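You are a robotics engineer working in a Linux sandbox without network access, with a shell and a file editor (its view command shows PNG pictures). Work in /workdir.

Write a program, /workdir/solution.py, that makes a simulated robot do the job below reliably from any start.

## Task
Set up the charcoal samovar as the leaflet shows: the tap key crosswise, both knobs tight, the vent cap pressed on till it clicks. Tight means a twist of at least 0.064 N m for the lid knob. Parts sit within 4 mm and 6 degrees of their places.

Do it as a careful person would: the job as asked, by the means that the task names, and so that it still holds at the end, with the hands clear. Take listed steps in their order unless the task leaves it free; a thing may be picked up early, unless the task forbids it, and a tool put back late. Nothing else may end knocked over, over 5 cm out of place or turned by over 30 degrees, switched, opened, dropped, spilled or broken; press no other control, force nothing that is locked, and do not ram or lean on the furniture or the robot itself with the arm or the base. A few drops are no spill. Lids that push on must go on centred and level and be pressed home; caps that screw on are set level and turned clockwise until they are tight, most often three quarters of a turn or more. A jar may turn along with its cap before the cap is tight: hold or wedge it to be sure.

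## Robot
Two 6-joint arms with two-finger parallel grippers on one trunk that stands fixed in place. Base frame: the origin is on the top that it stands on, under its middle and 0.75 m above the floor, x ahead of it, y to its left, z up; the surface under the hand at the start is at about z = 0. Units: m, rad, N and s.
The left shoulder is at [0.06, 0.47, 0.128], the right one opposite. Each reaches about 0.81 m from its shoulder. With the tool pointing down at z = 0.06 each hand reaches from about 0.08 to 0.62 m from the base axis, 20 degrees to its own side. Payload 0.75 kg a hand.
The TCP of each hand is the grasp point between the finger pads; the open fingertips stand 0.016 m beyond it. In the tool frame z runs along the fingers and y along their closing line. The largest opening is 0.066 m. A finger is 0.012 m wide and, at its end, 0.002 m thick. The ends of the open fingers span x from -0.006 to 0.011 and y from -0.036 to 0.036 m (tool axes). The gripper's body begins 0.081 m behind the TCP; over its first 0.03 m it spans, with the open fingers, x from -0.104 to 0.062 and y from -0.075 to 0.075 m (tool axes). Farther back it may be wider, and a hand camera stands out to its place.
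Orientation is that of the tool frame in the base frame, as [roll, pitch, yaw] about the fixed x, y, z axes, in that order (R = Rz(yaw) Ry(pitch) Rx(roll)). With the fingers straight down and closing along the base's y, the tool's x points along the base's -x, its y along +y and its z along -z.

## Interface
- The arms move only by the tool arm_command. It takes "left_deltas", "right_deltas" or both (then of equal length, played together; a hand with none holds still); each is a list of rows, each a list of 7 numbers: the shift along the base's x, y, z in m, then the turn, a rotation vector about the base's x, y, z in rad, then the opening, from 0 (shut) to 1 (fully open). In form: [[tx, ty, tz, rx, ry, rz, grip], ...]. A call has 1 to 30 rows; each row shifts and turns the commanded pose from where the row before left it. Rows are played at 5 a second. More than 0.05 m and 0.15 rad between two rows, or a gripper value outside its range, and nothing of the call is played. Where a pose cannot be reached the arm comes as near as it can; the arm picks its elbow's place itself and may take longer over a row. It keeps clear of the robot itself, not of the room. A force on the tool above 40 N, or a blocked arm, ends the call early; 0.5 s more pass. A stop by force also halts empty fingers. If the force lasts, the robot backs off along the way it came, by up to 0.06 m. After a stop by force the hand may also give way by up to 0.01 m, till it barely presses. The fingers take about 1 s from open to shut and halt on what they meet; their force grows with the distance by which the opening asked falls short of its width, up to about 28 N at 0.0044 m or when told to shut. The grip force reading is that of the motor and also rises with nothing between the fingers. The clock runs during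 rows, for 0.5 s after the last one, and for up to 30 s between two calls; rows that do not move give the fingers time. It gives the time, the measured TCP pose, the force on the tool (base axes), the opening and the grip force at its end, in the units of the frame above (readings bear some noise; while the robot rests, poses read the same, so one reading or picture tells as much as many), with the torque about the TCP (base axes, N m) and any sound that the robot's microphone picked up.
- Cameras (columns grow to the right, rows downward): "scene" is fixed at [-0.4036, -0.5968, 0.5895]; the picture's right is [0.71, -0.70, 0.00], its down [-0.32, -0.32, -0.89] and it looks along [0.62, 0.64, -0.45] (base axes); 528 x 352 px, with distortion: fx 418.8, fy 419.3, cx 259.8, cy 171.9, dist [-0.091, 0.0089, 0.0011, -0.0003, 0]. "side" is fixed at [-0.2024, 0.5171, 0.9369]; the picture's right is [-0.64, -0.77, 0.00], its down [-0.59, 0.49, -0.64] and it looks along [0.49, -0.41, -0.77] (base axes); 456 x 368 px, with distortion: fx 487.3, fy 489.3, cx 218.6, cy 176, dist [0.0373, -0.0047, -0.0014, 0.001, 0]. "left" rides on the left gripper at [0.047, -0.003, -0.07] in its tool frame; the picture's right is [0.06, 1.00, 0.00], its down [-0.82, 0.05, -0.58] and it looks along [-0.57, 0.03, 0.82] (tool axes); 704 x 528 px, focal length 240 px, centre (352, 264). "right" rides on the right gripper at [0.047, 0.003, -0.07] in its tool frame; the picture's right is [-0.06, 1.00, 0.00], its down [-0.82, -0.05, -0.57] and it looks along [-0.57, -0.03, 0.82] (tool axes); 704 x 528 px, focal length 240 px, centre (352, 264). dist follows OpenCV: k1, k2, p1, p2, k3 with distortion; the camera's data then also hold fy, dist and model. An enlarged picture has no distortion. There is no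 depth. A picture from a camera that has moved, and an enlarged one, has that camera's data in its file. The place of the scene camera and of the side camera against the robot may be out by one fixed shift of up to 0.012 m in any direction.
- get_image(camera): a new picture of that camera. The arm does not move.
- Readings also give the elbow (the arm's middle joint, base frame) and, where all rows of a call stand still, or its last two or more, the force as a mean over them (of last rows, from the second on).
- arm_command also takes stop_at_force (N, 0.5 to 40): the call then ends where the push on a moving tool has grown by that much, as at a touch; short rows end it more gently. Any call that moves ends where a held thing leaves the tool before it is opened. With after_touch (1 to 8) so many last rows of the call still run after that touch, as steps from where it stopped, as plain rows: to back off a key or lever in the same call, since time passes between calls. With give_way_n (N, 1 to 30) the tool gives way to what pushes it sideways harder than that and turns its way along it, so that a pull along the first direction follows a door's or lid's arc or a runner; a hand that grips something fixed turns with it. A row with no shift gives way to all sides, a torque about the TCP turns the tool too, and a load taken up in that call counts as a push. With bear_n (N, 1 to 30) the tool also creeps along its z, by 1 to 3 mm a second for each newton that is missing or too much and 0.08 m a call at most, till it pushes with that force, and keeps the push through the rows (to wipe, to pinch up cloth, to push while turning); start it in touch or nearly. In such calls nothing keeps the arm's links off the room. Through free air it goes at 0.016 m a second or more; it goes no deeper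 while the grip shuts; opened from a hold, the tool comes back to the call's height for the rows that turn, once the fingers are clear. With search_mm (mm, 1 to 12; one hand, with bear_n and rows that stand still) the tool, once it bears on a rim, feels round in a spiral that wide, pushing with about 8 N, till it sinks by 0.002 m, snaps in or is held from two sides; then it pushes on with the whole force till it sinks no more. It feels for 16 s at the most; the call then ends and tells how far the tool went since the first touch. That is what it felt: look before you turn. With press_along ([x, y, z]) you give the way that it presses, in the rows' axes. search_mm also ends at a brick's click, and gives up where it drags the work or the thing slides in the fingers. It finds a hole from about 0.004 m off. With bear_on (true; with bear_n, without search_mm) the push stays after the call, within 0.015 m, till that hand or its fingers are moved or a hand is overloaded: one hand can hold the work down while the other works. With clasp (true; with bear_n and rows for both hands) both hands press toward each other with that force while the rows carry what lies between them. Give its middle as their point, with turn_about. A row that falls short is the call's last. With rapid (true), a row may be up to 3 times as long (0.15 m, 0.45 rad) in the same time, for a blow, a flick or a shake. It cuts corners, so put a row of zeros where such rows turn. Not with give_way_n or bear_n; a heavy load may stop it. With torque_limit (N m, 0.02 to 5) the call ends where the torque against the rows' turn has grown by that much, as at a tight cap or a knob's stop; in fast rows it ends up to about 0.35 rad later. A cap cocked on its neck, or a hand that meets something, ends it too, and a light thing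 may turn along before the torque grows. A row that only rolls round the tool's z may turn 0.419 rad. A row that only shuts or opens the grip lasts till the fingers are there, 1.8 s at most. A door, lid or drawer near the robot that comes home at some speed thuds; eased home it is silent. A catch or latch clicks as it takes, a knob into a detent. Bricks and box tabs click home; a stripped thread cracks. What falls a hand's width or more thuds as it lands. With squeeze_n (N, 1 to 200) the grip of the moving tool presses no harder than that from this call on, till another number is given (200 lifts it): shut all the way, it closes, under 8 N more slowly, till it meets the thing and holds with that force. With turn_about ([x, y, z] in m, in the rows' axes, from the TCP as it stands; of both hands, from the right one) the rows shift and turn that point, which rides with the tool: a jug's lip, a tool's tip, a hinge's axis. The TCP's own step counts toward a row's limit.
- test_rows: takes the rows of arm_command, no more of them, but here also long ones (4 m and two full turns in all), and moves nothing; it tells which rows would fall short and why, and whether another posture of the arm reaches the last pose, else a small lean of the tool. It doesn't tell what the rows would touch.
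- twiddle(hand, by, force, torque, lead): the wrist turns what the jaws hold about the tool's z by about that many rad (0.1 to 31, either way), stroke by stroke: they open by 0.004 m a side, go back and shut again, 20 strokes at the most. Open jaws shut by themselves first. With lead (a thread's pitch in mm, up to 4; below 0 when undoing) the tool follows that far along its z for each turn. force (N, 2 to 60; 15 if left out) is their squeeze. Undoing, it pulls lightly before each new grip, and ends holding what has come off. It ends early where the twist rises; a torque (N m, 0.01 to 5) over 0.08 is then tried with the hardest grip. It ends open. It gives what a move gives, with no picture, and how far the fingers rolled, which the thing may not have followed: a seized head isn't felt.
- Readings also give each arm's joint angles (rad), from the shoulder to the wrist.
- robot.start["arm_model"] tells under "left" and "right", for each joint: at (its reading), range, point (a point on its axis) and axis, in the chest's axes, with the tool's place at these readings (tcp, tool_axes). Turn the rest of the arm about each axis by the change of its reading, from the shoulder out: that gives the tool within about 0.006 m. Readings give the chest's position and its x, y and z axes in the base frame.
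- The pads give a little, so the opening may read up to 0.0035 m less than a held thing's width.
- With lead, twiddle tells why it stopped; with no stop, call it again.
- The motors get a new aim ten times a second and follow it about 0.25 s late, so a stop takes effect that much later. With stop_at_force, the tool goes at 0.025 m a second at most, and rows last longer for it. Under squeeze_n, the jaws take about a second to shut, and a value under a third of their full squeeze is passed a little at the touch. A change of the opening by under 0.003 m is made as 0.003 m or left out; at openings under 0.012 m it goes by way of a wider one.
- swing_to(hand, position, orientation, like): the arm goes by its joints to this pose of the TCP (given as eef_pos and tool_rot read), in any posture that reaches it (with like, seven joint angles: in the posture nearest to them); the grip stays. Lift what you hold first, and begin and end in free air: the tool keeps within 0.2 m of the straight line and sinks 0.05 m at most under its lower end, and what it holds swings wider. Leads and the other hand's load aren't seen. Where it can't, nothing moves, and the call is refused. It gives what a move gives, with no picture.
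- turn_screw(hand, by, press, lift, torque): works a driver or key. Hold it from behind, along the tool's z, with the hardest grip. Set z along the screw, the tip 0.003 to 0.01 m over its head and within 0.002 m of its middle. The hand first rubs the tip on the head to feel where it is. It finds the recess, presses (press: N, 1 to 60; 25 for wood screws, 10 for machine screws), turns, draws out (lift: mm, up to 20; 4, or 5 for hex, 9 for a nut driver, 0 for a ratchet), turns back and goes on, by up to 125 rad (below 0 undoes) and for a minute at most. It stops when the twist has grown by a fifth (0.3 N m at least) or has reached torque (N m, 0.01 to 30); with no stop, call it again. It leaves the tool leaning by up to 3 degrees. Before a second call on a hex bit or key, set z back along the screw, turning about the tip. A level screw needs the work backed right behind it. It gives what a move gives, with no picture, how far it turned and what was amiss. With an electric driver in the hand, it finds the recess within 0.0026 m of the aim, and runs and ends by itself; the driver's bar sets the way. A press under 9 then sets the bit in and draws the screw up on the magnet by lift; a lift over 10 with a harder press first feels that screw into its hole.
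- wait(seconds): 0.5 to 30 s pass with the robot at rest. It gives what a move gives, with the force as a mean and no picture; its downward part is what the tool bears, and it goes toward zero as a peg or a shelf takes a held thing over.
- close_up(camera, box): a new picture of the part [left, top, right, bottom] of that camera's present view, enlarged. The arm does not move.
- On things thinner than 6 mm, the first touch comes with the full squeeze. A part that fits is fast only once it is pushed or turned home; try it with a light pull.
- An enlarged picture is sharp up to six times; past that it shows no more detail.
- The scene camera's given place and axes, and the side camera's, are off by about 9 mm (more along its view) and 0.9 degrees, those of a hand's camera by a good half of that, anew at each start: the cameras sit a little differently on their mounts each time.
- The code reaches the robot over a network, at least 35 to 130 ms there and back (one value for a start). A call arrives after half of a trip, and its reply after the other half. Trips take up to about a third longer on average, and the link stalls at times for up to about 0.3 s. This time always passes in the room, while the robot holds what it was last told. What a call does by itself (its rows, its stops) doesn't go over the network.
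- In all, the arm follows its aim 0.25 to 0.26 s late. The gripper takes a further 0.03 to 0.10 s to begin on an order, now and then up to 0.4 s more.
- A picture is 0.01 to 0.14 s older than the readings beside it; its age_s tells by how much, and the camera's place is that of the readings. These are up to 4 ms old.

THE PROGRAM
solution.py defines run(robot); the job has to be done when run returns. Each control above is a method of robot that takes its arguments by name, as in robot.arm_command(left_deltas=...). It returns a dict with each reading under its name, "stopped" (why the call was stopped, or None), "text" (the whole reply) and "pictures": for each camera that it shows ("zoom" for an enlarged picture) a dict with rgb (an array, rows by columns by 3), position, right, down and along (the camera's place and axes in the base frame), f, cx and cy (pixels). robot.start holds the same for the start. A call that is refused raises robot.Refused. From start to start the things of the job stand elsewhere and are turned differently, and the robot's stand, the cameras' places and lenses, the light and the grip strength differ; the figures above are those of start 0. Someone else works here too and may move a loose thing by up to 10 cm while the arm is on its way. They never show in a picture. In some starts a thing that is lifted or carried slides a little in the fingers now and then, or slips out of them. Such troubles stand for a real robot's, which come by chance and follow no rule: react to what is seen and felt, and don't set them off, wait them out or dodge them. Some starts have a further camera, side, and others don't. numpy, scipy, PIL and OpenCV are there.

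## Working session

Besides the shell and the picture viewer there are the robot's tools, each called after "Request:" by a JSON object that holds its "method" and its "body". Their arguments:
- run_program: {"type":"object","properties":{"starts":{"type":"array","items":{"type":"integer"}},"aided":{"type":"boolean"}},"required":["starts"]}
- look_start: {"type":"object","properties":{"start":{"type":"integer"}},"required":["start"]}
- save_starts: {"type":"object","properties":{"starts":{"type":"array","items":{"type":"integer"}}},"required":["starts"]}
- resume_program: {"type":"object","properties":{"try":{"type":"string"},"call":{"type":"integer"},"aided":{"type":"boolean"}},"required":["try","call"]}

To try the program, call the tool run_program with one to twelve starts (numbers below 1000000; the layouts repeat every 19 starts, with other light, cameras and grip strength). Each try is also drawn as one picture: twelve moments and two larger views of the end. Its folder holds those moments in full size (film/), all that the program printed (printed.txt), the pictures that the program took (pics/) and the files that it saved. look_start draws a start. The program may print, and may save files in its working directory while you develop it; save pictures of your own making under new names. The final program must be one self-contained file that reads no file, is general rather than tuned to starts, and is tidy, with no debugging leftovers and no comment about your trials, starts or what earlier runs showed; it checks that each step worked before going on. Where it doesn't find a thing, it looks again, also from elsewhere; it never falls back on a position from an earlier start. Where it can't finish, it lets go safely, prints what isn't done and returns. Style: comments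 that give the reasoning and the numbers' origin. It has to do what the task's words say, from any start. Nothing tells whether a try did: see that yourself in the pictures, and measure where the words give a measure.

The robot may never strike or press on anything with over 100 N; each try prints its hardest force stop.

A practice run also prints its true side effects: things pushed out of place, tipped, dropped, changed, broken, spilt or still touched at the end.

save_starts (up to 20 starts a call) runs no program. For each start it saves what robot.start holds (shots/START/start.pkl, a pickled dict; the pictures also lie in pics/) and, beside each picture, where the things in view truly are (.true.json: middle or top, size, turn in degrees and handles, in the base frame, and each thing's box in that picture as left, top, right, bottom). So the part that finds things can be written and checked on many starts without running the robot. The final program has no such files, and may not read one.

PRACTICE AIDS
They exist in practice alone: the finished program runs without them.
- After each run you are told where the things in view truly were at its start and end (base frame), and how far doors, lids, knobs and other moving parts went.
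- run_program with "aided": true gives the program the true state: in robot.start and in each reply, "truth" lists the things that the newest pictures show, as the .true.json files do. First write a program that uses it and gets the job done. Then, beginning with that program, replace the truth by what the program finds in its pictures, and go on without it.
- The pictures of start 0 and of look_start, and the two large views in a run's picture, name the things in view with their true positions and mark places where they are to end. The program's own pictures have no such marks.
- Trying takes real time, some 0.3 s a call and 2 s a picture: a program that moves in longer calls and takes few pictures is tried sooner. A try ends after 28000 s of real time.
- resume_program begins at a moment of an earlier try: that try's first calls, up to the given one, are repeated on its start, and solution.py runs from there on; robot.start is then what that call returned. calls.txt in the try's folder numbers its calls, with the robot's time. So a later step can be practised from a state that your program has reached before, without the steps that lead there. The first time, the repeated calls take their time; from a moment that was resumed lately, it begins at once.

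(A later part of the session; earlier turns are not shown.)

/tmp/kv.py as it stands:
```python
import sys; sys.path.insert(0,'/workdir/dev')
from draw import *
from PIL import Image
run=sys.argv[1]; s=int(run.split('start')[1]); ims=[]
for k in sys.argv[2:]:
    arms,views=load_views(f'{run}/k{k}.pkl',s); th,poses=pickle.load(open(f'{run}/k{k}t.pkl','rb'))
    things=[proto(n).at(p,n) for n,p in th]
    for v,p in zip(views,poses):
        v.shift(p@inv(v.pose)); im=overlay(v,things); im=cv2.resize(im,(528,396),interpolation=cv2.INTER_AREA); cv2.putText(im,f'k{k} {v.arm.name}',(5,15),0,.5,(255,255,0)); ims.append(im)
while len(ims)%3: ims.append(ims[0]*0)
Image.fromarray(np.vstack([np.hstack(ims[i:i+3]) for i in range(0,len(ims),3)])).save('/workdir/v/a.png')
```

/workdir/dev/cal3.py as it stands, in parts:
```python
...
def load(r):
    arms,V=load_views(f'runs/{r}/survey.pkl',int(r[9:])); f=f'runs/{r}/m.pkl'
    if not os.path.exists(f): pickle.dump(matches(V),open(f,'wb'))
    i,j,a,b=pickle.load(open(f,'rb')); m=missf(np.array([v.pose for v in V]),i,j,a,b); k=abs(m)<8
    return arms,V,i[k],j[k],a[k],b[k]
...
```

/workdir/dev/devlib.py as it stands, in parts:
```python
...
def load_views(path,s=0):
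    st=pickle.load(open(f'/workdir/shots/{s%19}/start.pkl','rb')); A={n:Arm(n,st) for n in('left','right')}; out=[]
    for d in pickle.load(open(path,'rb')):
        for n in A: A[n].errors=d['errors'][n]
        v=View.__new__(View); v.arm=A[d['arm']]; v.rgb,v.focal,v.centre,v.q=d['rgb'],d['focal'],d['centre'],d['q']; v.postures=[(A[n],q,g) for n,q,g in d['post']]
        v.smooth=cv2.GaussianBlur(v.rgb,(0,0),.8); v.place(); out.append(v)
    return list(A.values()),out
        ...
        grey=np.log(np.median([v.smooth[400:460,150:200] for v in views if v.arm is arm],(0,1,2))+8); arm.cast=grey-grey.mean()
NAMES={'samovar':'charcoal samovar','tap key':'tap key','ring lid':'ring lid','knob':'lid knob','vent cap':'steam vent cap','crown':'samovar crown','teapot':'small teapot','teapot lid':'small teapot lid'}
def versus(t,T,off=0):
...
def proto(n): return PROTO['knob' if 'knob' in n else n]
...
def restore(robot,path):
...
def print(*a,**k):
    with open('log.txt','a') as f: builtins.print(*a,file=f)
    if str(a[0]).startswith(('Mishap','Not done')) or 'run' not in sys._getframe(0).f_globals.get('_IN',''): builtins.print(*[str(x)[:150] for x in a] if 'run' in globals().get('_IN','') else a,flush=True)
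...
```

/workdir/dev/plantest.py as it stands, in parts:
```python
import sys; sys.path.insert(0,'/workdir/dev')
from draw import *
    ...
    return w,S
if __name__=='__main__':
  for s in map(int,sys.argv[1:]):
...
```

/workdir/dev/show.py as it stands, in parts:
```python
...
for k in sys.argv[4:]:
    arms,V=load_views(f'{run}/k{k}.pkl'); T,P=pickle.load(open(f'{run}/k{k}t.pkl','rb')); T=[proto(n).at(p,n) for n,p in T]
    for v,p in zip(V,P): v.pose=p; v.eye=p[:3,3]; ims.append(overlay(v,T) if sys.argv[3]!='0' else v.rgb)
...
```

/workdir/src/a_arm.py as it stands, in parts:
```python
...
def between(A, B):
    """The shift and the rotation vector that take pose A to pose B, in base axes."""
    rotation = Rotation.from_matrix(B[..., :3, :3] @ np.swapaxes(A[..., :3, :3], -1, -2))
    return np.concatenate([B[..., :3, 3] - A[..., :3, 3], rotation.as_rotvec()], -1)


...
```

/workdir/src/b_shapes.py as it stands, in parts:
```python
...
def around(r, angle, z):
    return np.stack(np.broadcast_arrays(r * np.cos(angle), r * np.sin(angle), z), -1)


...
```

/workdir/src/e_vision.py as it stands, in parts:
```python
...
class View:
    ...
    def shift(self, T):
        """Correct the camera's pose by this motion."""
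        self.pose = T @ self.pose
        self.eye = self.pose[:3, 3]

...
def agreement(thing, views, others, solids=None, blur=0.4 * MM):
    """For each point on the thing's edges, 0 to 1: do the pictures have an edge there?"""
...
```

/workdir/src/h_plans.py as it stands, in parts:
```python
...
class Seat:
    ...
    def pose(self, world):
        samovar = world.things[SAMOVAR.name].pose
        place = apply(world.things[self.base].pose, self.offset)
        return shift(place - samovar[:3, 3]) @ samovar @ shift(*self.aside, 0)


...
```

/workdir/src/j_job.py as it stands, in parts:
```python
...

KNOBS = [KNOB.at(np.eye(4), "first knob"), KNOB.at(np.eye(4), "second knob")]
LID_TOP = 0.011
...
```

View /workdir/v/a.png

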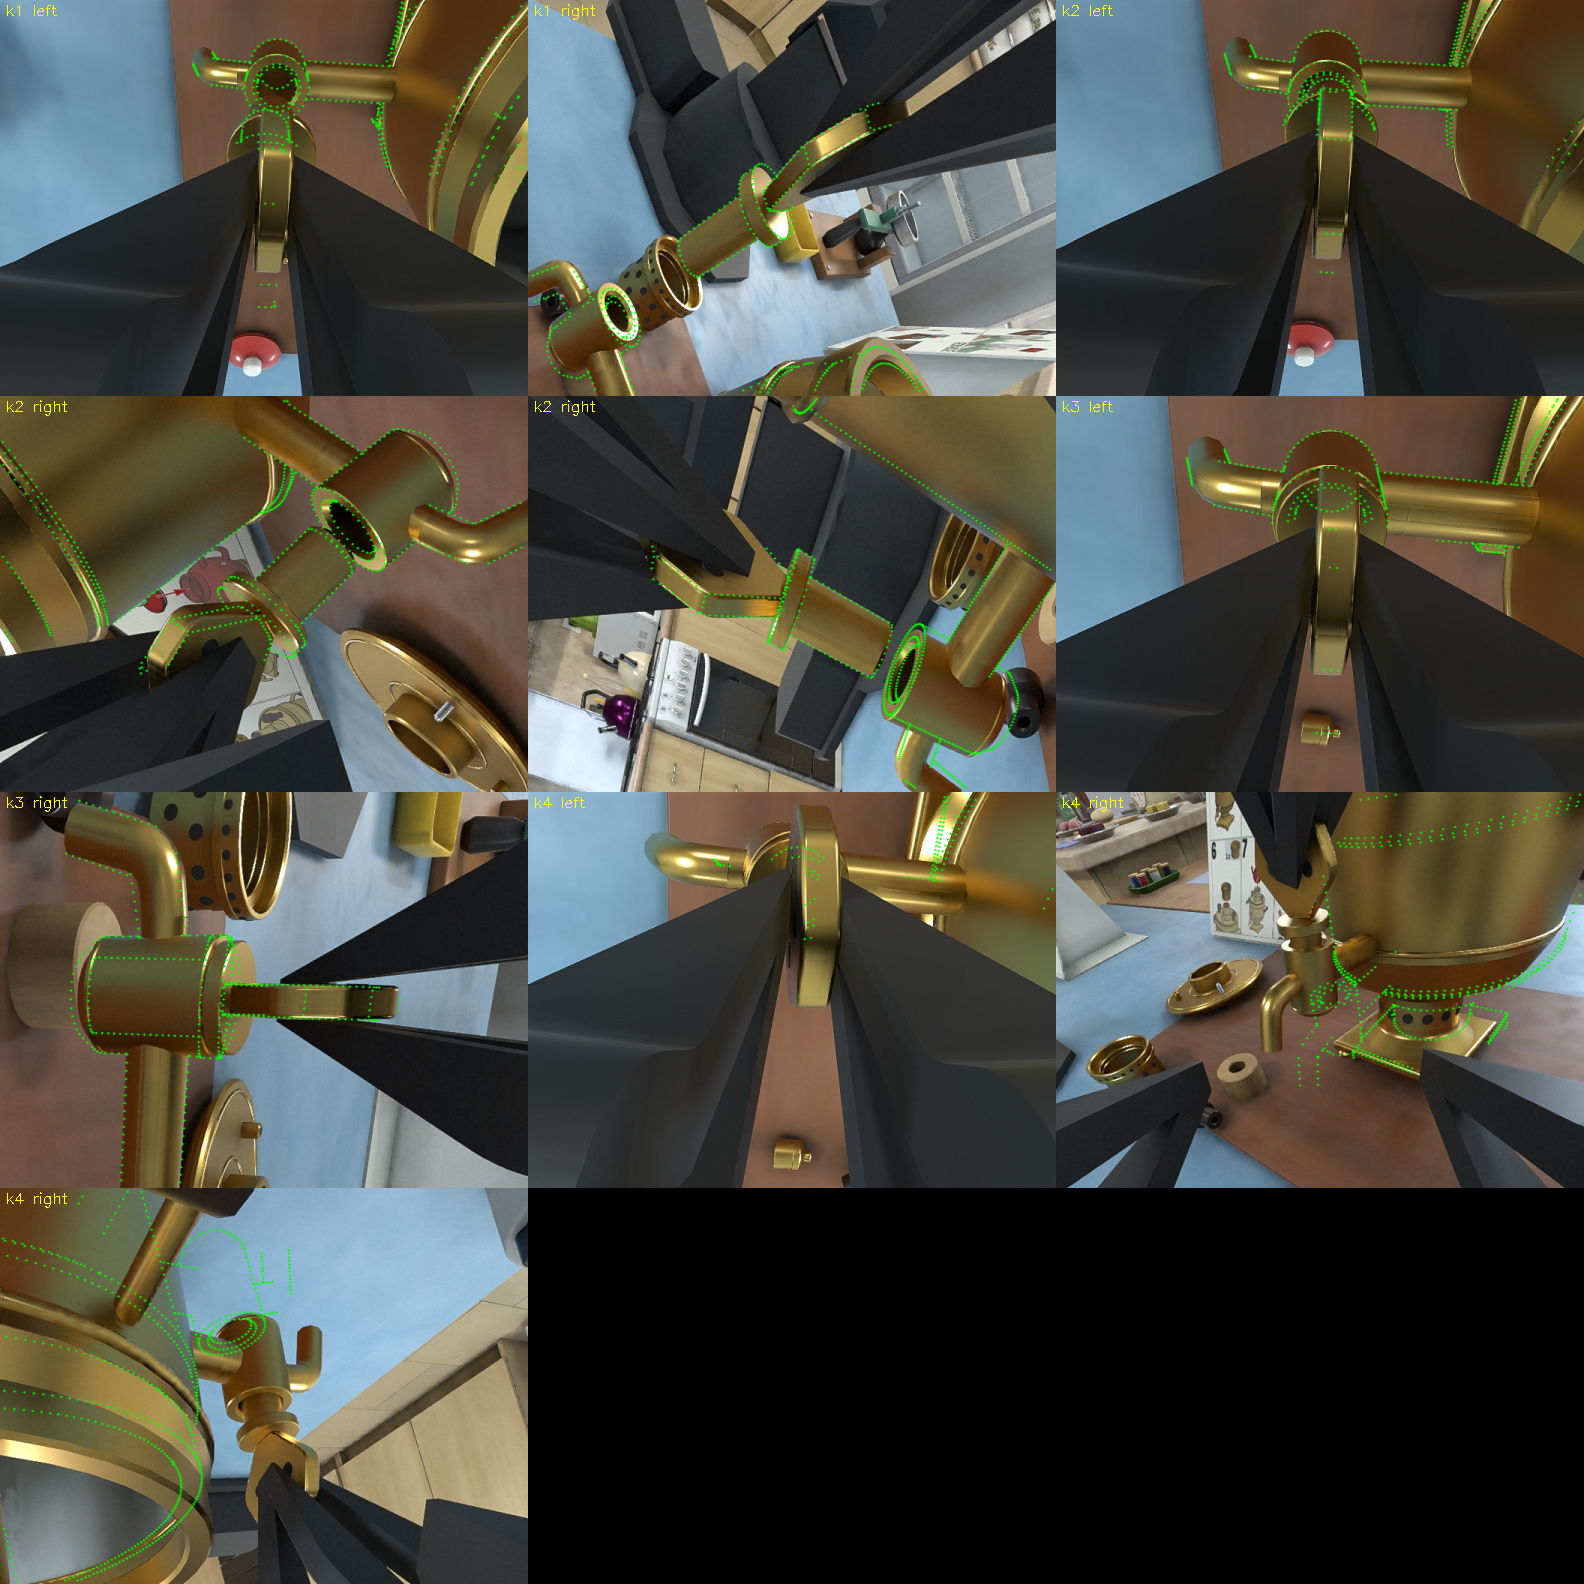

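```bash
cd /workdir; sed -n 1,400p src/e_vision.py | awk '/^def edges_seen|^class View/{f=1} f' | head -330
```

```text
class View:
    """A picture from a hand's camera, with the joint angles that it was taken at."""

    def __init__(self, arm, other, picture):
        self.arm, self.rgb = arm, picture["rgb"]
        self.focal, self.centre = picture["f"], np.array([picture["cx"], picture["cy"]]) - 0.5
        stated = np.eye(4)
        stated[:3] = np.transpose([picture[key] for key in ("right", "down", "along", "position")])
        self.q = arm.refined(arm.q, stated, Arm.CAMERA[arm.name])
        self.postures = [(arm, self.q, arm.gap), (other, other.q, other.gap)]
        self.smooth = cv2.GaussianBlur(self.rgb, (0, 0), 0.8)
        self.place()

    def place(self):
        self.pose = self.arm.tool(self.q) @ self.arm.mount()
        self.eye = self.pose[:3, 3]
        self.arms = [thing for posture in self.postures for thing in arm_things(*posture)]

    def shift(self, T):
        """Correct the camera's pose by this motion."""
        self.pose = T @ self.pose
        self.eye = self.pose[:3, 3]

    def project(self, points):
        """Pixels, and pixels to a metre there."""
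        local = (points - self.eye) @ self.pose[:3, :3]
        scale = self.focal / np.maximum(local[..., 2], 1e-3)
        return self.centre + local[..., :2] * scale[..., None], scale

    def shows(self, pixels, border=3):
        return ((pixels > border) & (pixels < np.array(self.rgb.shape[1::-1]) - 1 - border)).all(-1)

    def sees(self, points, things):
        """Which points are in the picture and not behind a thing or an arm?"""
        seen = self.shows(self.project(points)[0])
        for thing, margin in [(t, -0.3 * MM) for t in things] + [(t, 1.5 * MM) for t in self.arms]:
            if seen.any():
                seen[seen] = ~thing.hides(points[seen], self.eye, margin)
        return seen

    def tint(self, colour):
        """How well each pixel has this colour, 0 to 1. Ratios of channels don't change with shade."""
        red, green, blue = np.moveaxis(np.log(self.smooth + np.float32(8)) - self.arm.cast, 2, 0)
        if colour == BRASS:  # green over blue is 0.5 to 1 on brass, 0.3 on the board
            margin = np.minimum(green - blue - 0.42, 0.75 - red + green)
        elif colour == RED:  # red over green is 1 and more on the teapot, 0.4 on the board
            margin = np.minimum(red - green - 0.62, 0.3 - green + blue)
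        else:
            margin = np.minimum(0.19 - np.hypot(red - green, green - blue), 0.5 * (np.log(115) - green))
        return np.clip(0.5 + margin / 0.16, 0, 1).astype(np.float32)

    def cover(self, things):
        """A picture that is 0 where these things or the arms are, and 1 elsewhere."""
        free = np.ones(self.rgb.shape[:2], np.uint8)
        for thing in [*things, *self.arms]:
            for piece in [piece for solid in thing.solids for piece in solid.pieces()]:
                pixels, scale = self.project(apply(thing.pose, piece))
                ahead = scale < self.focal / 0.004
                if ahead.sum() > 2:
                    cv2.fillConvexPoly(free, cv2.convexHull(pixels[ahead].clip(-2e4, 2e4).astype(np.int32)), 0)
        return cv2.erode(free, np.ones((3, 3)), iterations=int(self.focal / 120)).astype(np.float32)


def wide_pixels(camera, points):
    """Where points lie in the whole picture of a hand camera with this pose (or these poses)."""
    local = (points - camera[..., None, :3, 3]) @ camera[..., :3, :3]
    return [352, 264] + 240 * local[..., :2] / np.maximum(local[..., 2:], 1e-3)


def in_sight(points, camera, things):
    """Which of the points would a hand camera with this pose see past these things?"""
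    seen = (abs(wide_pixels(camera, points) - [352, 264]) < [340, 250]).all(1)
    for thing in things:
        if seen.any():
            seen[seen] = ~thing.hides(points[seen], camera[:3, 3], 0)
    return seen


def sample(image, pixels):
    """The image's values at an array of pixels (rows, columns, 2)."""
    return cv2.remap(image, pixels.astype(np.float32), None, cv2.INTER_LINEAR, borderMode=cv2.BORDER_REPLICATE)


def matches(views):
    """Rays to the same feature from two views: both views' numbers and both rays, as arrays."""
    sift, features = cv2.SIFT_create(1200, contrastThreshold=0.03), []
    for view in views:
        keys, codes = sift.detectAndCompute(cv2.cvtColor(view.rgb, cv2.COLOR_RGB2GRAY), None)
        pixels = cv2.KeyPoint_convert(keys) - 0.25  # SIFT's doubled first octave shifts them by this
        features.append((np.c_[(pixels - view.centre) / view.focal, np.ones(len(keys))],
                         np.sqrt(codes / codes.sum(1, keepdims=True))))
    found = []
    for i, j in itertools.combinations(range(len(views)), 2):
        likeness = features[i][1] @ features[j][1].T
        each, best = np.arange(len(likeness)), likeness.argmax(1)
        first = likeness[each, best]
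        good = first >= likeness.max(0)[best]
        likeness[each, best] = 0
        good &= 1 - first < 0.6 * (1 - likeness.max(1))  # Lowe's ratio test, squared
        a, b = features[i][0][good], features[j][0][best[good]]
        stays = np.linalg.norm(a - b, axis=1) < 0.015  # the hand's own fingers
        found.append(np.c_[np.tile([i, j], (len(a), 1)), a, b][~stays])
    found = np.vstack(found)
    return found[:, 0].astype(int), found[:, 1].astype(int), found[:, 2:5], found[:, 5:]


def calibrate(arms, views):
    """Find the joints' zeros and the cameras' mounts at which matched rays meet.

    The motors' readings are off by degrees, but by the same in every posture. Returns the
    points where the rays met.
    """
    i, j, a, b = matches(views)
    owner, q = np.array([arms.index(v.arm) for v in views]), np.array([v.q for v in views])
    # How far each error is expected to go, from the data sheet. It settles what rays can't show.
    expected = np.tile([1.5 * DEG, 0.5 * DEG, 0.5 * DEG] + [4 * DEG] * 3 + [5 * MM] * 3 + [0.4 * DEG] * 3
                       + [1 * MM] * 3 + [0.2 * DEG] * 2, 2)

    def rays(errors):
        poses = np.zeros((len(views), 4, 4))
        for k, (arm, own) in enumerate(zip(arms, errors.reshape(2, -1))):
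            poses[owner == k] = arm.tool(q[owner == k], own) @ arm.mount(own)
        R, eye = poses[:, :3, :3], poses[:, :3, 3]
        u, v = np.einsum("nij,nj->ni", R[i], a), np.einsum("nij,nj->ni", R[j], b)
        across = np.cross(eye[i] - eye[j], v), np.cross(eye[i] - eye[j], u)
        slope = [np.einsum("nij,ni->nj", R[k][:, :, :2], c) for k, c in zip((i, j), across)]
        miss = views[0].focal * (u * across[0]).sum(1) / np.linalg.norm(np.hstack(slope), axis=1)
        return miss, eye[i], unit(u), eye[j], unit(v)

    errors = np.concatenate([arm.errors for arm in arms])
    for scale in (20, 10, 5, 3, 2, 1, 1, 0.6, 0.6, 0.4, 0.4, 0.4, 0.4):
        miss = rays(errors)[0]
        J = np.transpose([rays(errors + step)[0] - miss for step in np.eye(len(errors)) * 1e-6]) / 1e-6
        # Neighbouring matches share their errors, so each counts as a tenth of a measurement.
        weight = 0.1 / (scale ** 2 + miss ** 2) * (abs(miss) < 5 * scale)
        errors = errors - np.linalg.solve(J.T * weight @ J + np.diag(expected ** -2.0),
                                          J.T @ (weight * miss) + errors / expected ** 2)
    for arm, own in zip(arms, errors.reshape(2, -1)):
        arm.errors = own
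        # The fingers, low in every picture, are grey: they tell the camera's colour cast.
        grey = np.log(np.median([v.smooth[400:460, 150:200] for v in views if v.arm is arm], (0, 1, 2)) + 8)
        arm.cast = grey - grey.mean()
    for view in views:
        view.place()
    miss, p, u, r, v = rays(errors)
    normal = np.cross(u, v)
    square = (normal ** 2).sum(1) + 1e-12
    reach = (np.cross(r - p, v) * normal).sum(1) / square
    good = (abs(miss) < 0.7) & (square > np.sin(8 * DEG) ** 2) & (reach > 0)
    return (p + reach[:, None] * u)[good]


# ---------------------------------------------------------------- fitting a shape to its edges

FIXED = 1e-5  # as a doubt: this stays as it is
SURE = 0.48  # a part's mean agreement is 0.55 to 0.85 where it is, and under 0.4 on anything else


def clearest(thing, views, others, count):
    """Those views that show the thing largest and most whole."""
    points = apply(thing.pose, thing.skin(thing.radius / 2))
    return sorted(views, key=lambda v: -v.sees(points, others).mean() * v.project(thing.middle)[1])[:count]


def outline(thing, view, others, spacing, solids=None):
    """Points and directions of those edges of the thing that the view should show."""
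    eye = apply(inv(thing.pose), view.eye)
    points, ways = map(np.vstack, zip(*[solid.edges(eye, spacing) for solid in solids or thing.solids]))
    points, ways = apply(thing.pose, points), ways @ thing.pose[:3, :3].T
    seen = view.sees(points, [thing, *others])
    return points[seen], ways[seen]


def edge_clues(thing, view, others, reach, solids=None):
    """Search across each edge of the thing that the view should show for edges in the picture.

    Returns, for each point on an edge, how a shift and turn of the thing moves it across the
    edge, and the offsets (both in metres at the thing) and strengths of the picture's edges.
    """
    points, ways = outline(thing, view, others, np.clip(thing.radius / 22, 1 * MM, 4 * MM), solids)
    if not len(points):
        return np.zeros((0, 6)), np.zeros((0, 4)), np.zeros((0, 4)), 1.0
    across = unit(np.cross(points - view.eye, ways))
    pixels = view.project(points)[0]
    along = unit(view.project(points + 1e-4 * ways)[0] - pixels)
    normal = along[:, ::-1] * [1, -1]
    scale = ((view.project(points + 1e-4 * across)[0] - pixels) * normal).sum(1) / 1e-4
    half = int(np.clip(reach * np.median(abs(scale)), 3, 40)) + 2
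    steps = np.arange(-half, half + 1.0)
    line = pixels[:, None] + steps[:, None] * normal[:, None]
    colour = sum(sample(view.smooth, line + k * along[:, None]).astype(np.float32) for k in (-1.5, 0, 1.5)) / 3
    contrast = np.linalg.norm(colour[:, 2:] - colour[:, :-2], axis=2) / (colour[:, 1:-1].mean(2) + 40)
    left, middle, right = contrast[:, :-2], contrast[:, 1:-1], contrast[:, 2:]
    peak = (middle > left) & (middle >= right) & view.shows(line[:, 2:-2], 0)
    offset = steps[2:-2] + 0.5 * (left - right) / np.minimum(left - 2 * middle + right, -1e-6)
    # The grain gives contrasts of up to 0.03; from 0.2 on an edge is as sure as it gets.
    strength = np.where(peak, np.clip((middle - 0.03) / 0.17, 0, 1) ** 0.5, 0)
    best = np.argsort(-strength * np.exp(-(steps[2:-2] / half) ** 2), 1)[:, :4]
    return (np.c_[across, np.cross(points - thing.middle, across)],
            np.take_along_axis(offset, best, 1) / scale[:, None], np.take_along_axis(strength, best, 1),
            1 / np.median(abs(scale)))


def agreement(thing, views, others, solids=None, blur=0.4 * MM):
    """For each point on the thing's edges, 0 to 1: do the pictures have an edge there?"""
    result = [np.zeros(3)]  # a thing that is hardly seen is not confirmed
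    for view in views:
        _, offset, strength, pixel = edge_clues(thing, view, others, 2 * blur, solids)
        result.append((strength * np.exp(-0.5 * (offset / max(blur, 0.7 * pixel)) ** 2)).max(1))
    return np.concatenate(result)


def fit(thing, views, others=(), reaches=(4, 2, 1), solids=None, doubt=(10 * MM, 15 * DEG, 15 * DEG)):
    """The thing, moved so that its edges lie on the pictures'.

    reaches: how far to search, round by round (mm). doubt: how unsure its place, tilt and yaw are.
    """
    first = thing
    prior = np.repeat(doubt, (3, 2, 1)) ** -2.0
    for reach in np.array(reaches) * MM:
        clues = [edge_clues(thing, view, others, reach, solids) for view in views]
        J, offset, strength = (np.vstack([clue[k] for clue in clues]) for k in range(3))
        pixel = np.concatenate([np.full(len(clue[0]), clue[3]) for clue in clues])
        gone = between(first.pose @ shift(first.centre), thing.pose @ shift(thing.centre))
        step = np.zeros(6)
        for share in (0.6, 0.5, 0.4, 0.35, 0.3, 0.25, 0.25, 0.25):
            blur = np.maximum(share * reach, 0.6 * pixel)
            miss = offset - (J @ step)[:, None]
            belief = strength * np.exp(-0.5 * (miss / blur[:, None]) ** 2)
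            belief /= (belief.sum(1, keepdims=True) + 0.2) * blur[:, None] ** 2 * 10
            step += np.linalg.solve(J.T * belief.sum(1) @ J + np.diag(prior),
                                    J.T @ (belief * miss).sum(1) - prior * (gone + step))
        thing = thing.at(moved(thing.pose @ shift(thing.centre), step) @ shift(-thing.centre))
    return thing


def spun(thing, views, others):
    """The thing, turned about its axis to where its handles, studs and the like are seen."""
    def merit(twin, blur):
        return (agreement(twin, views, others, twin.solids[1:], blur) - 0.3).sum()

    best = max([thing.at(thing.pose @ T) for T in about(2, np.arange(0, 360, 4) * DEG)],
               key=lambda twin: merit(twin, 1.5 * MM))
    # Pairs of studs and handles look the same half a turn on; only a close fit tells which it is.
    return max([fit(best.at(best.pose @ about(2, angle)), views, others, (3, 2, 1.5, 1)) for angle in (0, np.pi)],
               key=lambda twin: merit(twin, 0.5 * MM))


def edge_maps(view, zoom):
    """The picture, shrunk, as eight maps: is there an edge near here that runs this way?"""
    small = cv2.resize(view.rgb, None, fx=zoom, fy=zoom, interpolation=cv2.INTER_AREA).astype(np.float32)
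    small = cv2.GaussianBlur(small, (0, 0), 0.5)
    x, y = (cv2.Sobel(small, -1, *order) / 4 / (small.mean(2, keepdims=True) + 40) for order in ((1, 0), (0, 1)))
    square = (x * x + y * y).sum(2) + 1e-9
    strength = np.clip((np.sqrt(square) - 0.06) / 0.2, 0, 1)
    maps = [strength * (((y * np.cos(angle) - x * np.sin(angle)) ** 2).sum(2) / square) ** 4
            for angle in np.arange(8) * np.pi / 8]
    return np.array([cv2.GaussianBlur(cv2.dilate(m.astype(np.float32), np.ones((3, 3))), (0, 0), 1) for m in maps])


def search(guesses, views, others, span):
    """Slide each guess by up to span (x, y, z) to where its edges match best; best first."""
    thing = guesses[0]
    cell = np.clip(thing.radius / 30, 0.5 * MM, 2.5 * MM)
    shifts = np.array(list(itertools.product(*[np.arange(-s, s + cell, 1.5 * cell) for s in span])))
    scores = np.zeros((len(guesses), len(shifts)))
    for view in views:
        centre, scale = view.project(thing.middle)
        zoom = min(1, 1 / (scale * cell))
        offsets = np.rint((view.project(thing.middle + shifts)[0] - centre) * zoom).astype(int).clip(-70, 70)
        reach = abs(offsets).max() + 1
        maps = np.pad(edge_maps(view, zoom), [(0, 0), (reach, reach + 1), (reach, reach + 1)])
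        windows = np.lib.stride_tricks.sliding_window_view(maps, (2 * reach + 1,) * 2, (1, 2))
        for score, guess in zip(scores, guesses):
            points, ways = outline(guess, view, others, 5 * cell)
            pixels = view.project(points)[0]
            along = view.project(points + 1e-4 * ways)[0] - pixels
            way = np.rint(np.arctan2(along[:, 1], along[:, 0]) * 8 / np.pi).astype(int) % 8
            column, row = ((pixels + 0.5) * zoom).astype(int).T
            total = windows[way, row, column].sum(0) / (len(way) + 5)
            score += total[offsets[:, 1] + reach, offsets[:, 0] + reach]
    return [guesses[k].at(shift(shifts[scores[k].argmax()]) @ guesses[k].pose) for k in np.argsort(-scores.max(1))]


def ways_to_lie(thing, place, floor):
    """The thing on the floor at this place (x, y), in each way that it may have come to rest."""
    skin, guesses = thing.skin(thing.radius / 6), []
    for tilt in thing.tilts:
        count = 36 if abs(np.sin(tilt)) > 0.5 or not (thing.round or tilt) else 8 if abs(np.sin(tilt)) > 0.1 else 1
        for yaw in np.arange(count) * 2 * np.pi / count:
            T = about(2, yaw) @ about(1, tilt) @ shift(-thing.centre)
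            guesses.append(thing.at(shift(*place, floor - apply(T, skin)[:, 2].min()) @ T))
    return guesses


def recognise(guesses, views, others, span, spin=True):
    """The best fit that one of the guesses leads to, and how well the pictures agree with it."""
    best, merit = guesses[0], 0
    for guess in search(guesses, views, others, span)[:5]:
        thing = fit(guess, views, others, [*np.array([2.5, 1.6, 1]) * np.clip(guess.radius / 0.025, 1, 2.5), 1.5, 1])
        score = agreement(thing, views, others).mean()
        if score > merit:
            best, merit = thing, score
        if merit > 0.7:
            break
    if spin and len(best.solids) > 2:
        best = spun(best, views, others)
    return best, agreement(best, views, others).mean()


# ---------------------------------------------------------------- finding a part by its colour

class Votes:
    """A grid of cells, each with the share of the views in which it has a colour."""

    def __init__(self, views, colour, others, low, high, cell):
        self.low, self.cell = np.array(low), cell
        xs, ys, zs = map(np.arange, low, high, [cell] * 3)
        layer = np.dstack(np.meshgrid(xs, ys, [0], indexing="ij"))
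        total = np.zeros((len(zs), len(xs), len(ys), 2), np.float32)
        for view in views:
            free = view.cover(others)
            image = np.dstack([view.tint(colour) * free, free])
            for sums, z in zip(total, zs):
                pixels, scale = view.project(layer + z * UP)
                sums += (scale < view.focal / 0.02)[..., None] * cv2.remap(
                    image, pixels.astype(np.float32), None, cv2.INTER_LINEAR)
        votes, seen = total.transpose(3, 1, 2, 0)
        # A cell that few views show is neither surely filled nor surely empty.
        doubt = min(0.7, 0.1 * len(views))
```

```bash
cd /workdir; python3 /tmp/kv.py runs/054_start409 2 3 5 6
```

```text
(no output)
```

View /workdir/v/a.png

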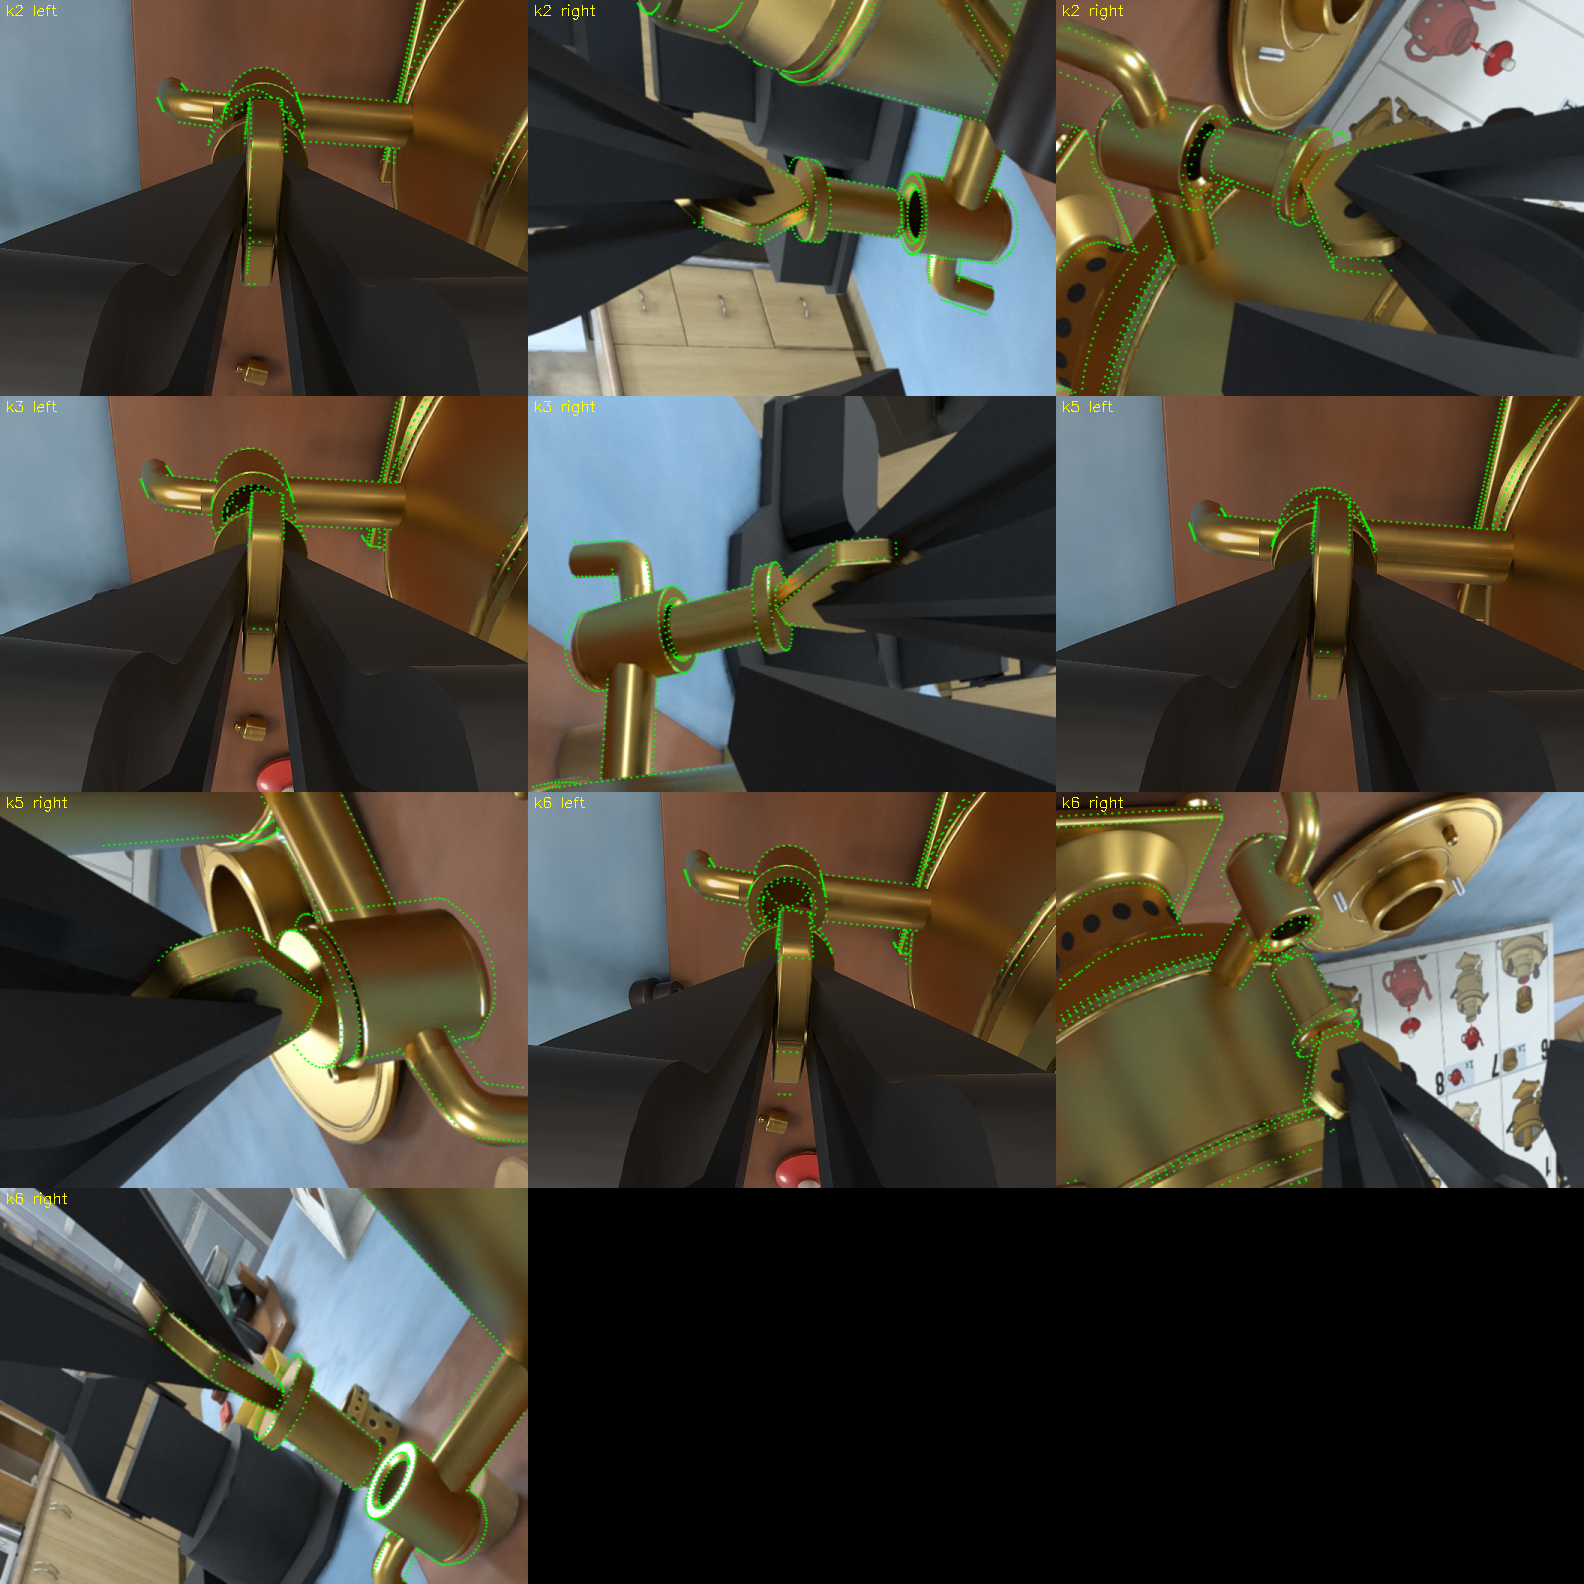

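```bash
cd /workdir; nproc; cat > /tmp/t44.py <<'EOF'
import sys; sys.path.insert(0,'/workdir/dev')
from devlib import *
import builtins; print=builtins.print
cv2.setNumThreads(1)
class Rb: Refused=Exception
def cases(run):
    s=int(run.split('start')[1])
    st={k:restore(Rb,f'{run}/s{k}.state')[1] for k in (1,4,6,9) if os.path.exists(f'{run}/s{k}.state')}
    for k in range(1,200):
        if not os.path.exists(f'{run}/k{k}t.pkl'): break
        th,poses=pickle.load(open(f'{run}/k{k}t.pkl','rb'))
        if len(th)!=2: continue
        (bn,bp),(pn,pp)=th
        if bn=='board': continue
        src=9 if pn=='crown' else 4 if pn=='second knob' else 6 if pn=='vent cap' else 1
        base=(st[src].things[bn] if bn in st[src].things else proto(bn)).at(bp)
        arms,views=load_views(f'{run}/k{k}.pkl',s)
        yield k,base,proto(pn).at(pp,pn),views,poses
if __name__=='__main__':
  for run in sys.argv[1:]:
    for k,base,part,views,poses in cases(run):
        others=[part]
        for i,(v,p) in enumerate(zip(views,poses)):
            p0=v.pose.copy(); v.shift(p@inv(v.pose)); a0=agreement(base,[v],others).mean(); d0=(p[:3,3]-p0[:3,3]); v.shift(p0@inv(v.pose))
            t0=time.time(); res=[]
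            for x,y in itertools.product((0,-3,3),repeat=2):
                g=base.at(shift(v.pose[:3,:2]@[x*MM,y*MM])@base.pose)
                t=fit(g,[v],others,(2,1.5,1),doubt=(1.5*MM,FIXED,FIXED)); res.append((agreement(t,[v],others).mean(),base.pose[:3,3]-t.pose[:3,3]))
            a1,d1=max(res,key=lambda r:r[0])
            print(run[-3:],k,i,v.arm.name,base.name.replace(' ','_'),part.name.replace(' ','_'),f'{a0:.2f} {res[0][0]:.2f} {a1:.2f}',*np.round((d0@v.pose[:3,:3])*1e3,1),*np.round((d1@v.pose[:3,:3])*1e3,1),f'{time.time()-t0:.1f}',flush=True)
EOF
cd /tmp; for s in 409 412 408 410; do OMP_NUM_THREADS=1 OPENBLAS_NUM_THREADS=1 timeout 500 python3 /tmp/t44.py /workdir/runs/054_start$s > /tmp/al$s.txt 2>&1 & done; wait; cat /tmp/al4*.txt | wc -l; cat /tmp/al4*.txt | awk '$9-$7>0.07'
```

```text
2
459
408 16 0 left ring_lid second_knob 0.43 0.51 0.51 -0.1 -0.3 0.2 0.0 -0.7 -0.6 0.7
408 40 0 left crown teapot 0.50 0.58 0.59 -0.0 -0.2 -0.0 -0.1 1.6 -0.3 0.4
408 42 0 right teapot teapot_lid 0.70 0.71 0.84 -0.3 0.2 0.2 -1.1 -3.5 -0.1 0.4
408 46 0 left samovar tap_key 0.54 0.55 0.72 0.2 -0.1 -0.0 0.4 2.3 -1.5 0.3
409 4 1 right samovar tap_key 0.43 0.48 0.60 -0.4 0.4 0.2 0.8 1.8 -1.2 0.6
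409 5 1 right samovar tap_key 0.49 0.64 0.64 0.2 -0.2 -0.2 0.0 -1.3 -0.9 0.6
409 6 1 right samovar tap_key 0.37 0.38 0.48 -0.6 -0.0 -0.1 -1.7 2.7 0.5 1.0
409 9 1 right samovar tap_key 0.42 0.48 0.50 -0.4 -0.0 0.3 -0.5 1.8 -1.2 0.6
409 11 1 right samovar tap_key 0.42 0.58 0.63 -0.4 0.3 -0.0 -1.3 2.6 -1.2 0.5
409 12 0 left samovar tap_key 0.54 0.74 0.74 0.1 -0.4 -0.1 -0.0 -0.8 -1.6 0.7
409 12 1 right samovar tap_key 0.38 0.52 0.52 -0.3 0.1 -0.9 -1.0 1.4 -0.1 0.9
409 13 1 right samovar tap_key 0.48 0.59 0.59 -0.2 1.0 0.3 -0.0 1.7 0.4 0.5
409 15 0 left samovar ring_lid 0.47 0.55 0.56 -0.6 -0.9 0.2 -0.2 -1.1 -0.0 1.0
409 17 0 left samovar ring_lid 0.50 0.62 0.65 0.2 -0.3 0.6 -0.6 -1.9 -0.5 0.9
409 20 0 left ring_lid first_knob 0.49 0.59 0.59 -0.2 0.7 0.3 -1.5 0.6 -0.1 0.4
409 27 2 right ring_lid second_knob 0.47 0.51 0.57 -0.0 0.6 0.0 0.9 2.1 0.2 0.4
409 32 1 left ring_lid vent_cap 0.61 0.66 0.72 0.3 -1.2 0.0 1.4 -1.6 -1.8 0.5
409 33 1 left ring_lid vent_cap 0.41 0.50 0.50 0.0 -0.2 0.4 0.2 -0.4 -1.7 0.5
409 36 0 left samovar ring_lid 0.60 0.62 0.67 0.3 -0.5 0.3 1.2 -2.6 0.7 1.0
409 37 0 left samovar crown 0.50 0.59 0.59 -1.1 0.4 -0.2 -1.8 -0.1 1.1 2.4
409 46 0 left teapot teapot_lid 0.63 0.69 0.76 -0.1 -0.1 0.3 -0.4 4.1 -0.3 0.2
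410 9 2 left samovar ring_lid 0.49 0.58 0.58 0.2 0.1 -0.3 -0.1 1.0 -1.0 1.1
410 26 0 left samovar ring_lid 0.56 0.57 0.64 0.1 0.4 0.2 1.2 -3.4 0.2 1.0
410 43 2 left samovar tap_key 0.67 0.71 0.75 0.9 0.0 -0.2 1.4 0.4 -1.2 0.5
412 1 1 right samovar tap_key 0.37 0.53 0.70 -0.1 -0.0 0.0 0.9 1.8 1.7 0.6
412 2 2 right samovar tap_key 0.44 0.78 0.78 0.4 -0.1 0.1 1.3 -1.1 -0.3 0.5
412 10 0 left samovar ring_lid 0.42 0.52 0.53 -0.5 0.3 -0.0 -2.7 0.5 0.1 1.1
412 11 0 left samovar ring_lid 0.42 0.42 0.52 -0.6 0.7 -0.2 -3.0 0.6 0.3 1.0
412 12 0 left samovar ring_lid 0.36 0.43 0.65 -0.6 0.0 -0.1 -2.7 0.1 1.7 1.0
412 14 0 right ring_lid first_knob 0.51 0.66 0.66 0.6 -0.3 0.3 1.7 -0.1 1.1 0.6
412 15 0 right ring_lid first_knob 0.56 0.71 0.71 -0.1 -0.3 0.3 -0.2 -0.5 1.0 0.6
412 16 0 right ring_lid first_knob 0.33 0.42 0.42 -0.2 -0.1 0.1 -0.7 -0.5 -0.7 0.5
412 20 1 right ring_lid second_knob 0.56 0.66 0.66 0.3 0.8 0.4 0.1 0.6 1.7 0.4
412 21 1 right ring_lid second_knob 0.62 0.64 0.73 0.6 0.1 0.1 2.0 -0.7 0.9 0.4
412 21 2 right ring_lid second_knob 0.49 0.57 0.57 -0.2 -0.3 -0.2 0.4 -0.8 -0.2 0.4
412 32 1 right samovar crown 0.40 0.52 0.52 0.3 0.3 0.3 0.4 0.4 2.3 2.3
412 37 0 right crown teapot 0.35 0.32 0.43 0.3 -0.0 -0.1 -3.0 -2.9 0.1 0.4
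412 40 1 left crown teapot 0.61 0.60 0.72 -0.3 -0.5 -0.2 -0.6 2.4 -0.4 0.5
412 41 0 right teapot teapot_lid 0.52 0.67 0.69 0.5 -0.0 0.5 0.8 -0.9 2.2 0.4
412 42 0 right teapot teapot_lid 0.44 0.44 0.54 1.3 0.2 -0.4 2.5 1.6 1.3 0.4
412 43 0 right teapot teapot_lid 0.61 0.64 0.74 0.3 0.1 0.0 1.1 -0.3 2.1 0.4
412 44 1 left teapot teapot_lid 0.66 0.78 0.78 -0.1 -0.0 0.0 0.1 0.4 0.6 0.4
412 44 2 left teapot teapot_lid 0.66 0.80 0.80 -0.2 0.2 0.0 -0.9 -0.1 -0.4 0.4
412 45 1 left crown teapot 0.60 0.69 0.69 -0.3 -0.1 0.0 -0.8 0.9 -1.0 0.4
```

```bash
cd /workdir; cat > /tmp/t45.py <<'EOF'
import sys; sys.path.insert(0,'/tmp')
from t44 import *
def alone(thing, view, others, pen):
    starts = [thing.at(shift(view.pose[:3, :3] @ step) @ thing.pose) for step in [0*UP, *around(3 * MM, np.arange(6) * np.pi / 3, 0)]]
    fits = [fit(s, [view], others, (2, 1.5, 1), doubt=(1.5 * MM, FIXED, FIXED)) for s in starts]
    sc=[agreement(t, [view], others).mean() - pen * np.linalg.norm(t.middle - thing.middle) for t in fits]
    return fits[int(np.argmax(sc))], fits[0]
for run in sys.argv[1:]:
    for k,base,part,views,poses in cases(run):
        others=[part]; p0=[v.pose.copy() for v in views]
        def ev(ps):
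            for v,p in zip(views,ps): v.shift(p@inv(v.pose))
            t=max([fit(part,views,[base],r) for r in ((2,1.5,1),(5,3,2,1.5,1))],key=lambda t:agreement(t,views,[base]).mean()); return agreement(t,views,[base]).mean(),t
        al=[alone(base,v,others,15) for v in views]
        m0,t0=ev(poses); m1,t1=ev([base.pose@inv(a[1].pose)@p for a,p in zip(al,p0)]); m2,t2=ev([base.pose@inv(a[0].pose)@p for a,p in zip(al,p0)])
        print(run[-3:],k,len(views),base.name.replace(' ','_'),part.name.replace(' ','_'),f'{m0:.2f} {m1:.2f} {m2:.2f}',*np.round((t2.middle-t0.middle)*1e3,1),round(np.linalg.norm(between(t0.pose,t2.pose)[3:5])/DEG,1),flush=True)
EOF
cd /tmp; export OMP_NUM_THREADS=1 OPENBLAS_NUM_THREADS=1; R=/workdir/runs/054_start; timeout 500 python3 /tmp/t45.py ${R}409 ${R}408 > /tmp/bl1.txt 2>&1 &  timeout 500 python3 /tmp/t45.py ${R}412 ${R}410 > /tmp/bl2.txt 2>&1; wait; cat /tmp/bl?.txt | awk '{n[$5]++; a[$5]+=$6; b[$5]+=$7; c[$5]+=$8} END{for(k in n) print k,n[k],a[k]/n[k],b[k]/n[k],c[k]/n[k]}'; cat /tmp/bl?.txt | awk '$8-$6>0.05 || $8-$6<-0.04'
```

```text
crown 19 0.722632 0.725789 0.724737
ring_lid 31 0.630323 0.623871 0.612258
vent_cap 16 0.804375 0.81875 0.830625
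first_knob 20 0.7165 0.721 0.717
teapot_lid 16 0.694375 0.6925 0.6925
tap_key 32 0.713438 0.721875 0.7225
teapot 23 0.557826 0.555217 0.55
second_knob 20 0.7225 0.717 0.7155
409 2 3 samovar tap_key 0.55 0.58 0.69 -0.1 -0.1 0.3 5.8
409 4 3 samovar tap_key 0.71 0.73 0.62 0.7 0.2 -0.2 0.2
409 6 3 samovar tap_key 0.58 0.58 0.72 -0.1 0.1 -0.7 2.2
409 9 2 samovar tap_key 0.63 0.77 0.80 0.9 0.5 0.8 1.3
409 12 3 samovar tap_key 0.59 0.67 0.67 -0.6 0.5 -1.0 0.5
409 13 2 samovar tap_key 0.77 0.83 0.83 0.3 -0.1 0.1 0.3
409 17 2 samovar ring_lid 0.53 0.64 0.66 -1.2 0.3 0.7 0.5
409 18 3 samovar ring_lid 0.73 0.71 0.62 0.0 0.0 0.0 0.1
409 24 3 samovar ring_lid 0.70 0.67 0.61 -0.2 -0.2 -1.2 1.1
409 25 3 samovar ring_lid 0.71 0.71 0.61 0.0 -0.0 -0.4 0.2
409 31 3 samovar ring_lid 0.62 0.59 0.58 -0.1 0.5 -1.4 0.1
409 32 2 ring_lid vent_cap 0.70 0.75 0.77 0.2 2.7 -0.0 2.5
409 33 3 ring_lid vent_cap 0.71 0.81 0.81 -0.0 -0.1 -0.2 3.3
409 34 2 ring_lid vent_cap 0.66 0.64 0.80 -1.3 -3.0 1.4 2.4
409 36 3 samovar ring_lid 0.60 0.56 0.51 0.6 0.0 0.9 0.4
409 50 3 samovar tap_key 0.71 0.69 0.65 0.1 -0.2 0.8 1.5
408 14 3 samovar ring_lid 0.57 0.57 0.67 1.0 0.7 1.1 0.1
408 16 3 ring_lid second_knob 0.65 0.62 0.61 -0.7 0.3 -0.3 3.6
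408 20 3 samovar ring_lid 0.59 0.58 0.53 -0.2 0.1 -0.1 0.2
408 37 2 crown teapot 0.49 0.54 0.54 0.2 -0.2 -0.2 1.6
412 14 2 ring_lid first_knob 0.64 0.71 0.71 0.9 -0.0 -0.2 1.8
412 21 3 ring_lid second_knob 0.70 0.65 0.63 -0.6 0.2 -1.1 1.4
412 22 2 ring_lid second_knob 0.66 0.72 0.72 -0.7 0.3 -0.3 1.5
412 28 3 ring_lid vent_cap 0.64 0.69 0.74 -0.2 -0.0 -0.6 0.3
412 32 2 samovar crown 0.70 0.77 0.77 0.3 -0.7 -0.8 0.7
412 40 3 crown teapot 0.68 0.66 0.59 -0.0 0.1 0.4 0.3
412 41 2 teapot teapot_lid 0.74 0.69 0.68 -0.0 0.5 -0.2 0.4
412 42 3 teapot teapot_lid 0.62 0.61 0.58 0.2 2.5 1.5 1.7
412 43 2 teapot teapot_lid 0.69 0.80 0.78 -0.2 0.6 0.4 0.6
412 46 3 samovar tap_key 0.63 0.62 0.54 -0.4 0.0 -0.8 1.3
410 9 3 samovar ring_lid 0.71 0.64 0.64 -0.1 0.2 -0.1 0.1
410 12 2 ring_lid first_knob 0.78 0.77 0.72 -1.4 1.0 0.7 1.2
410 15 3 samovar ring_lid 0.63 0.57 0.57 -0.3 0.1 -1.3 0.2
410 17 3 ring_lid second_knob 0.70 0.63 0.63 0.3 -0.2 -0.5 2.0
410 21 3 samovar ring_lid 0.67 0.64 0.59 0.2 0.0 0.0 0.1
410 26 3 samovar ring_lid 0.68 0.67 0.55 -0.1 -0.1 0.3 0.0
410 27 2 samovar crown 0.70 0.65 0.61 -0.1 0.3 -0.2 0.0
410 36 3 crown teapot 0.68 0.67 0.63 -0.8 -0.1 -0.0 0.3
410 43 3 samovar tap_key 0.77 0.65 0.68 0.3 0.3 0.9 1.0
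```

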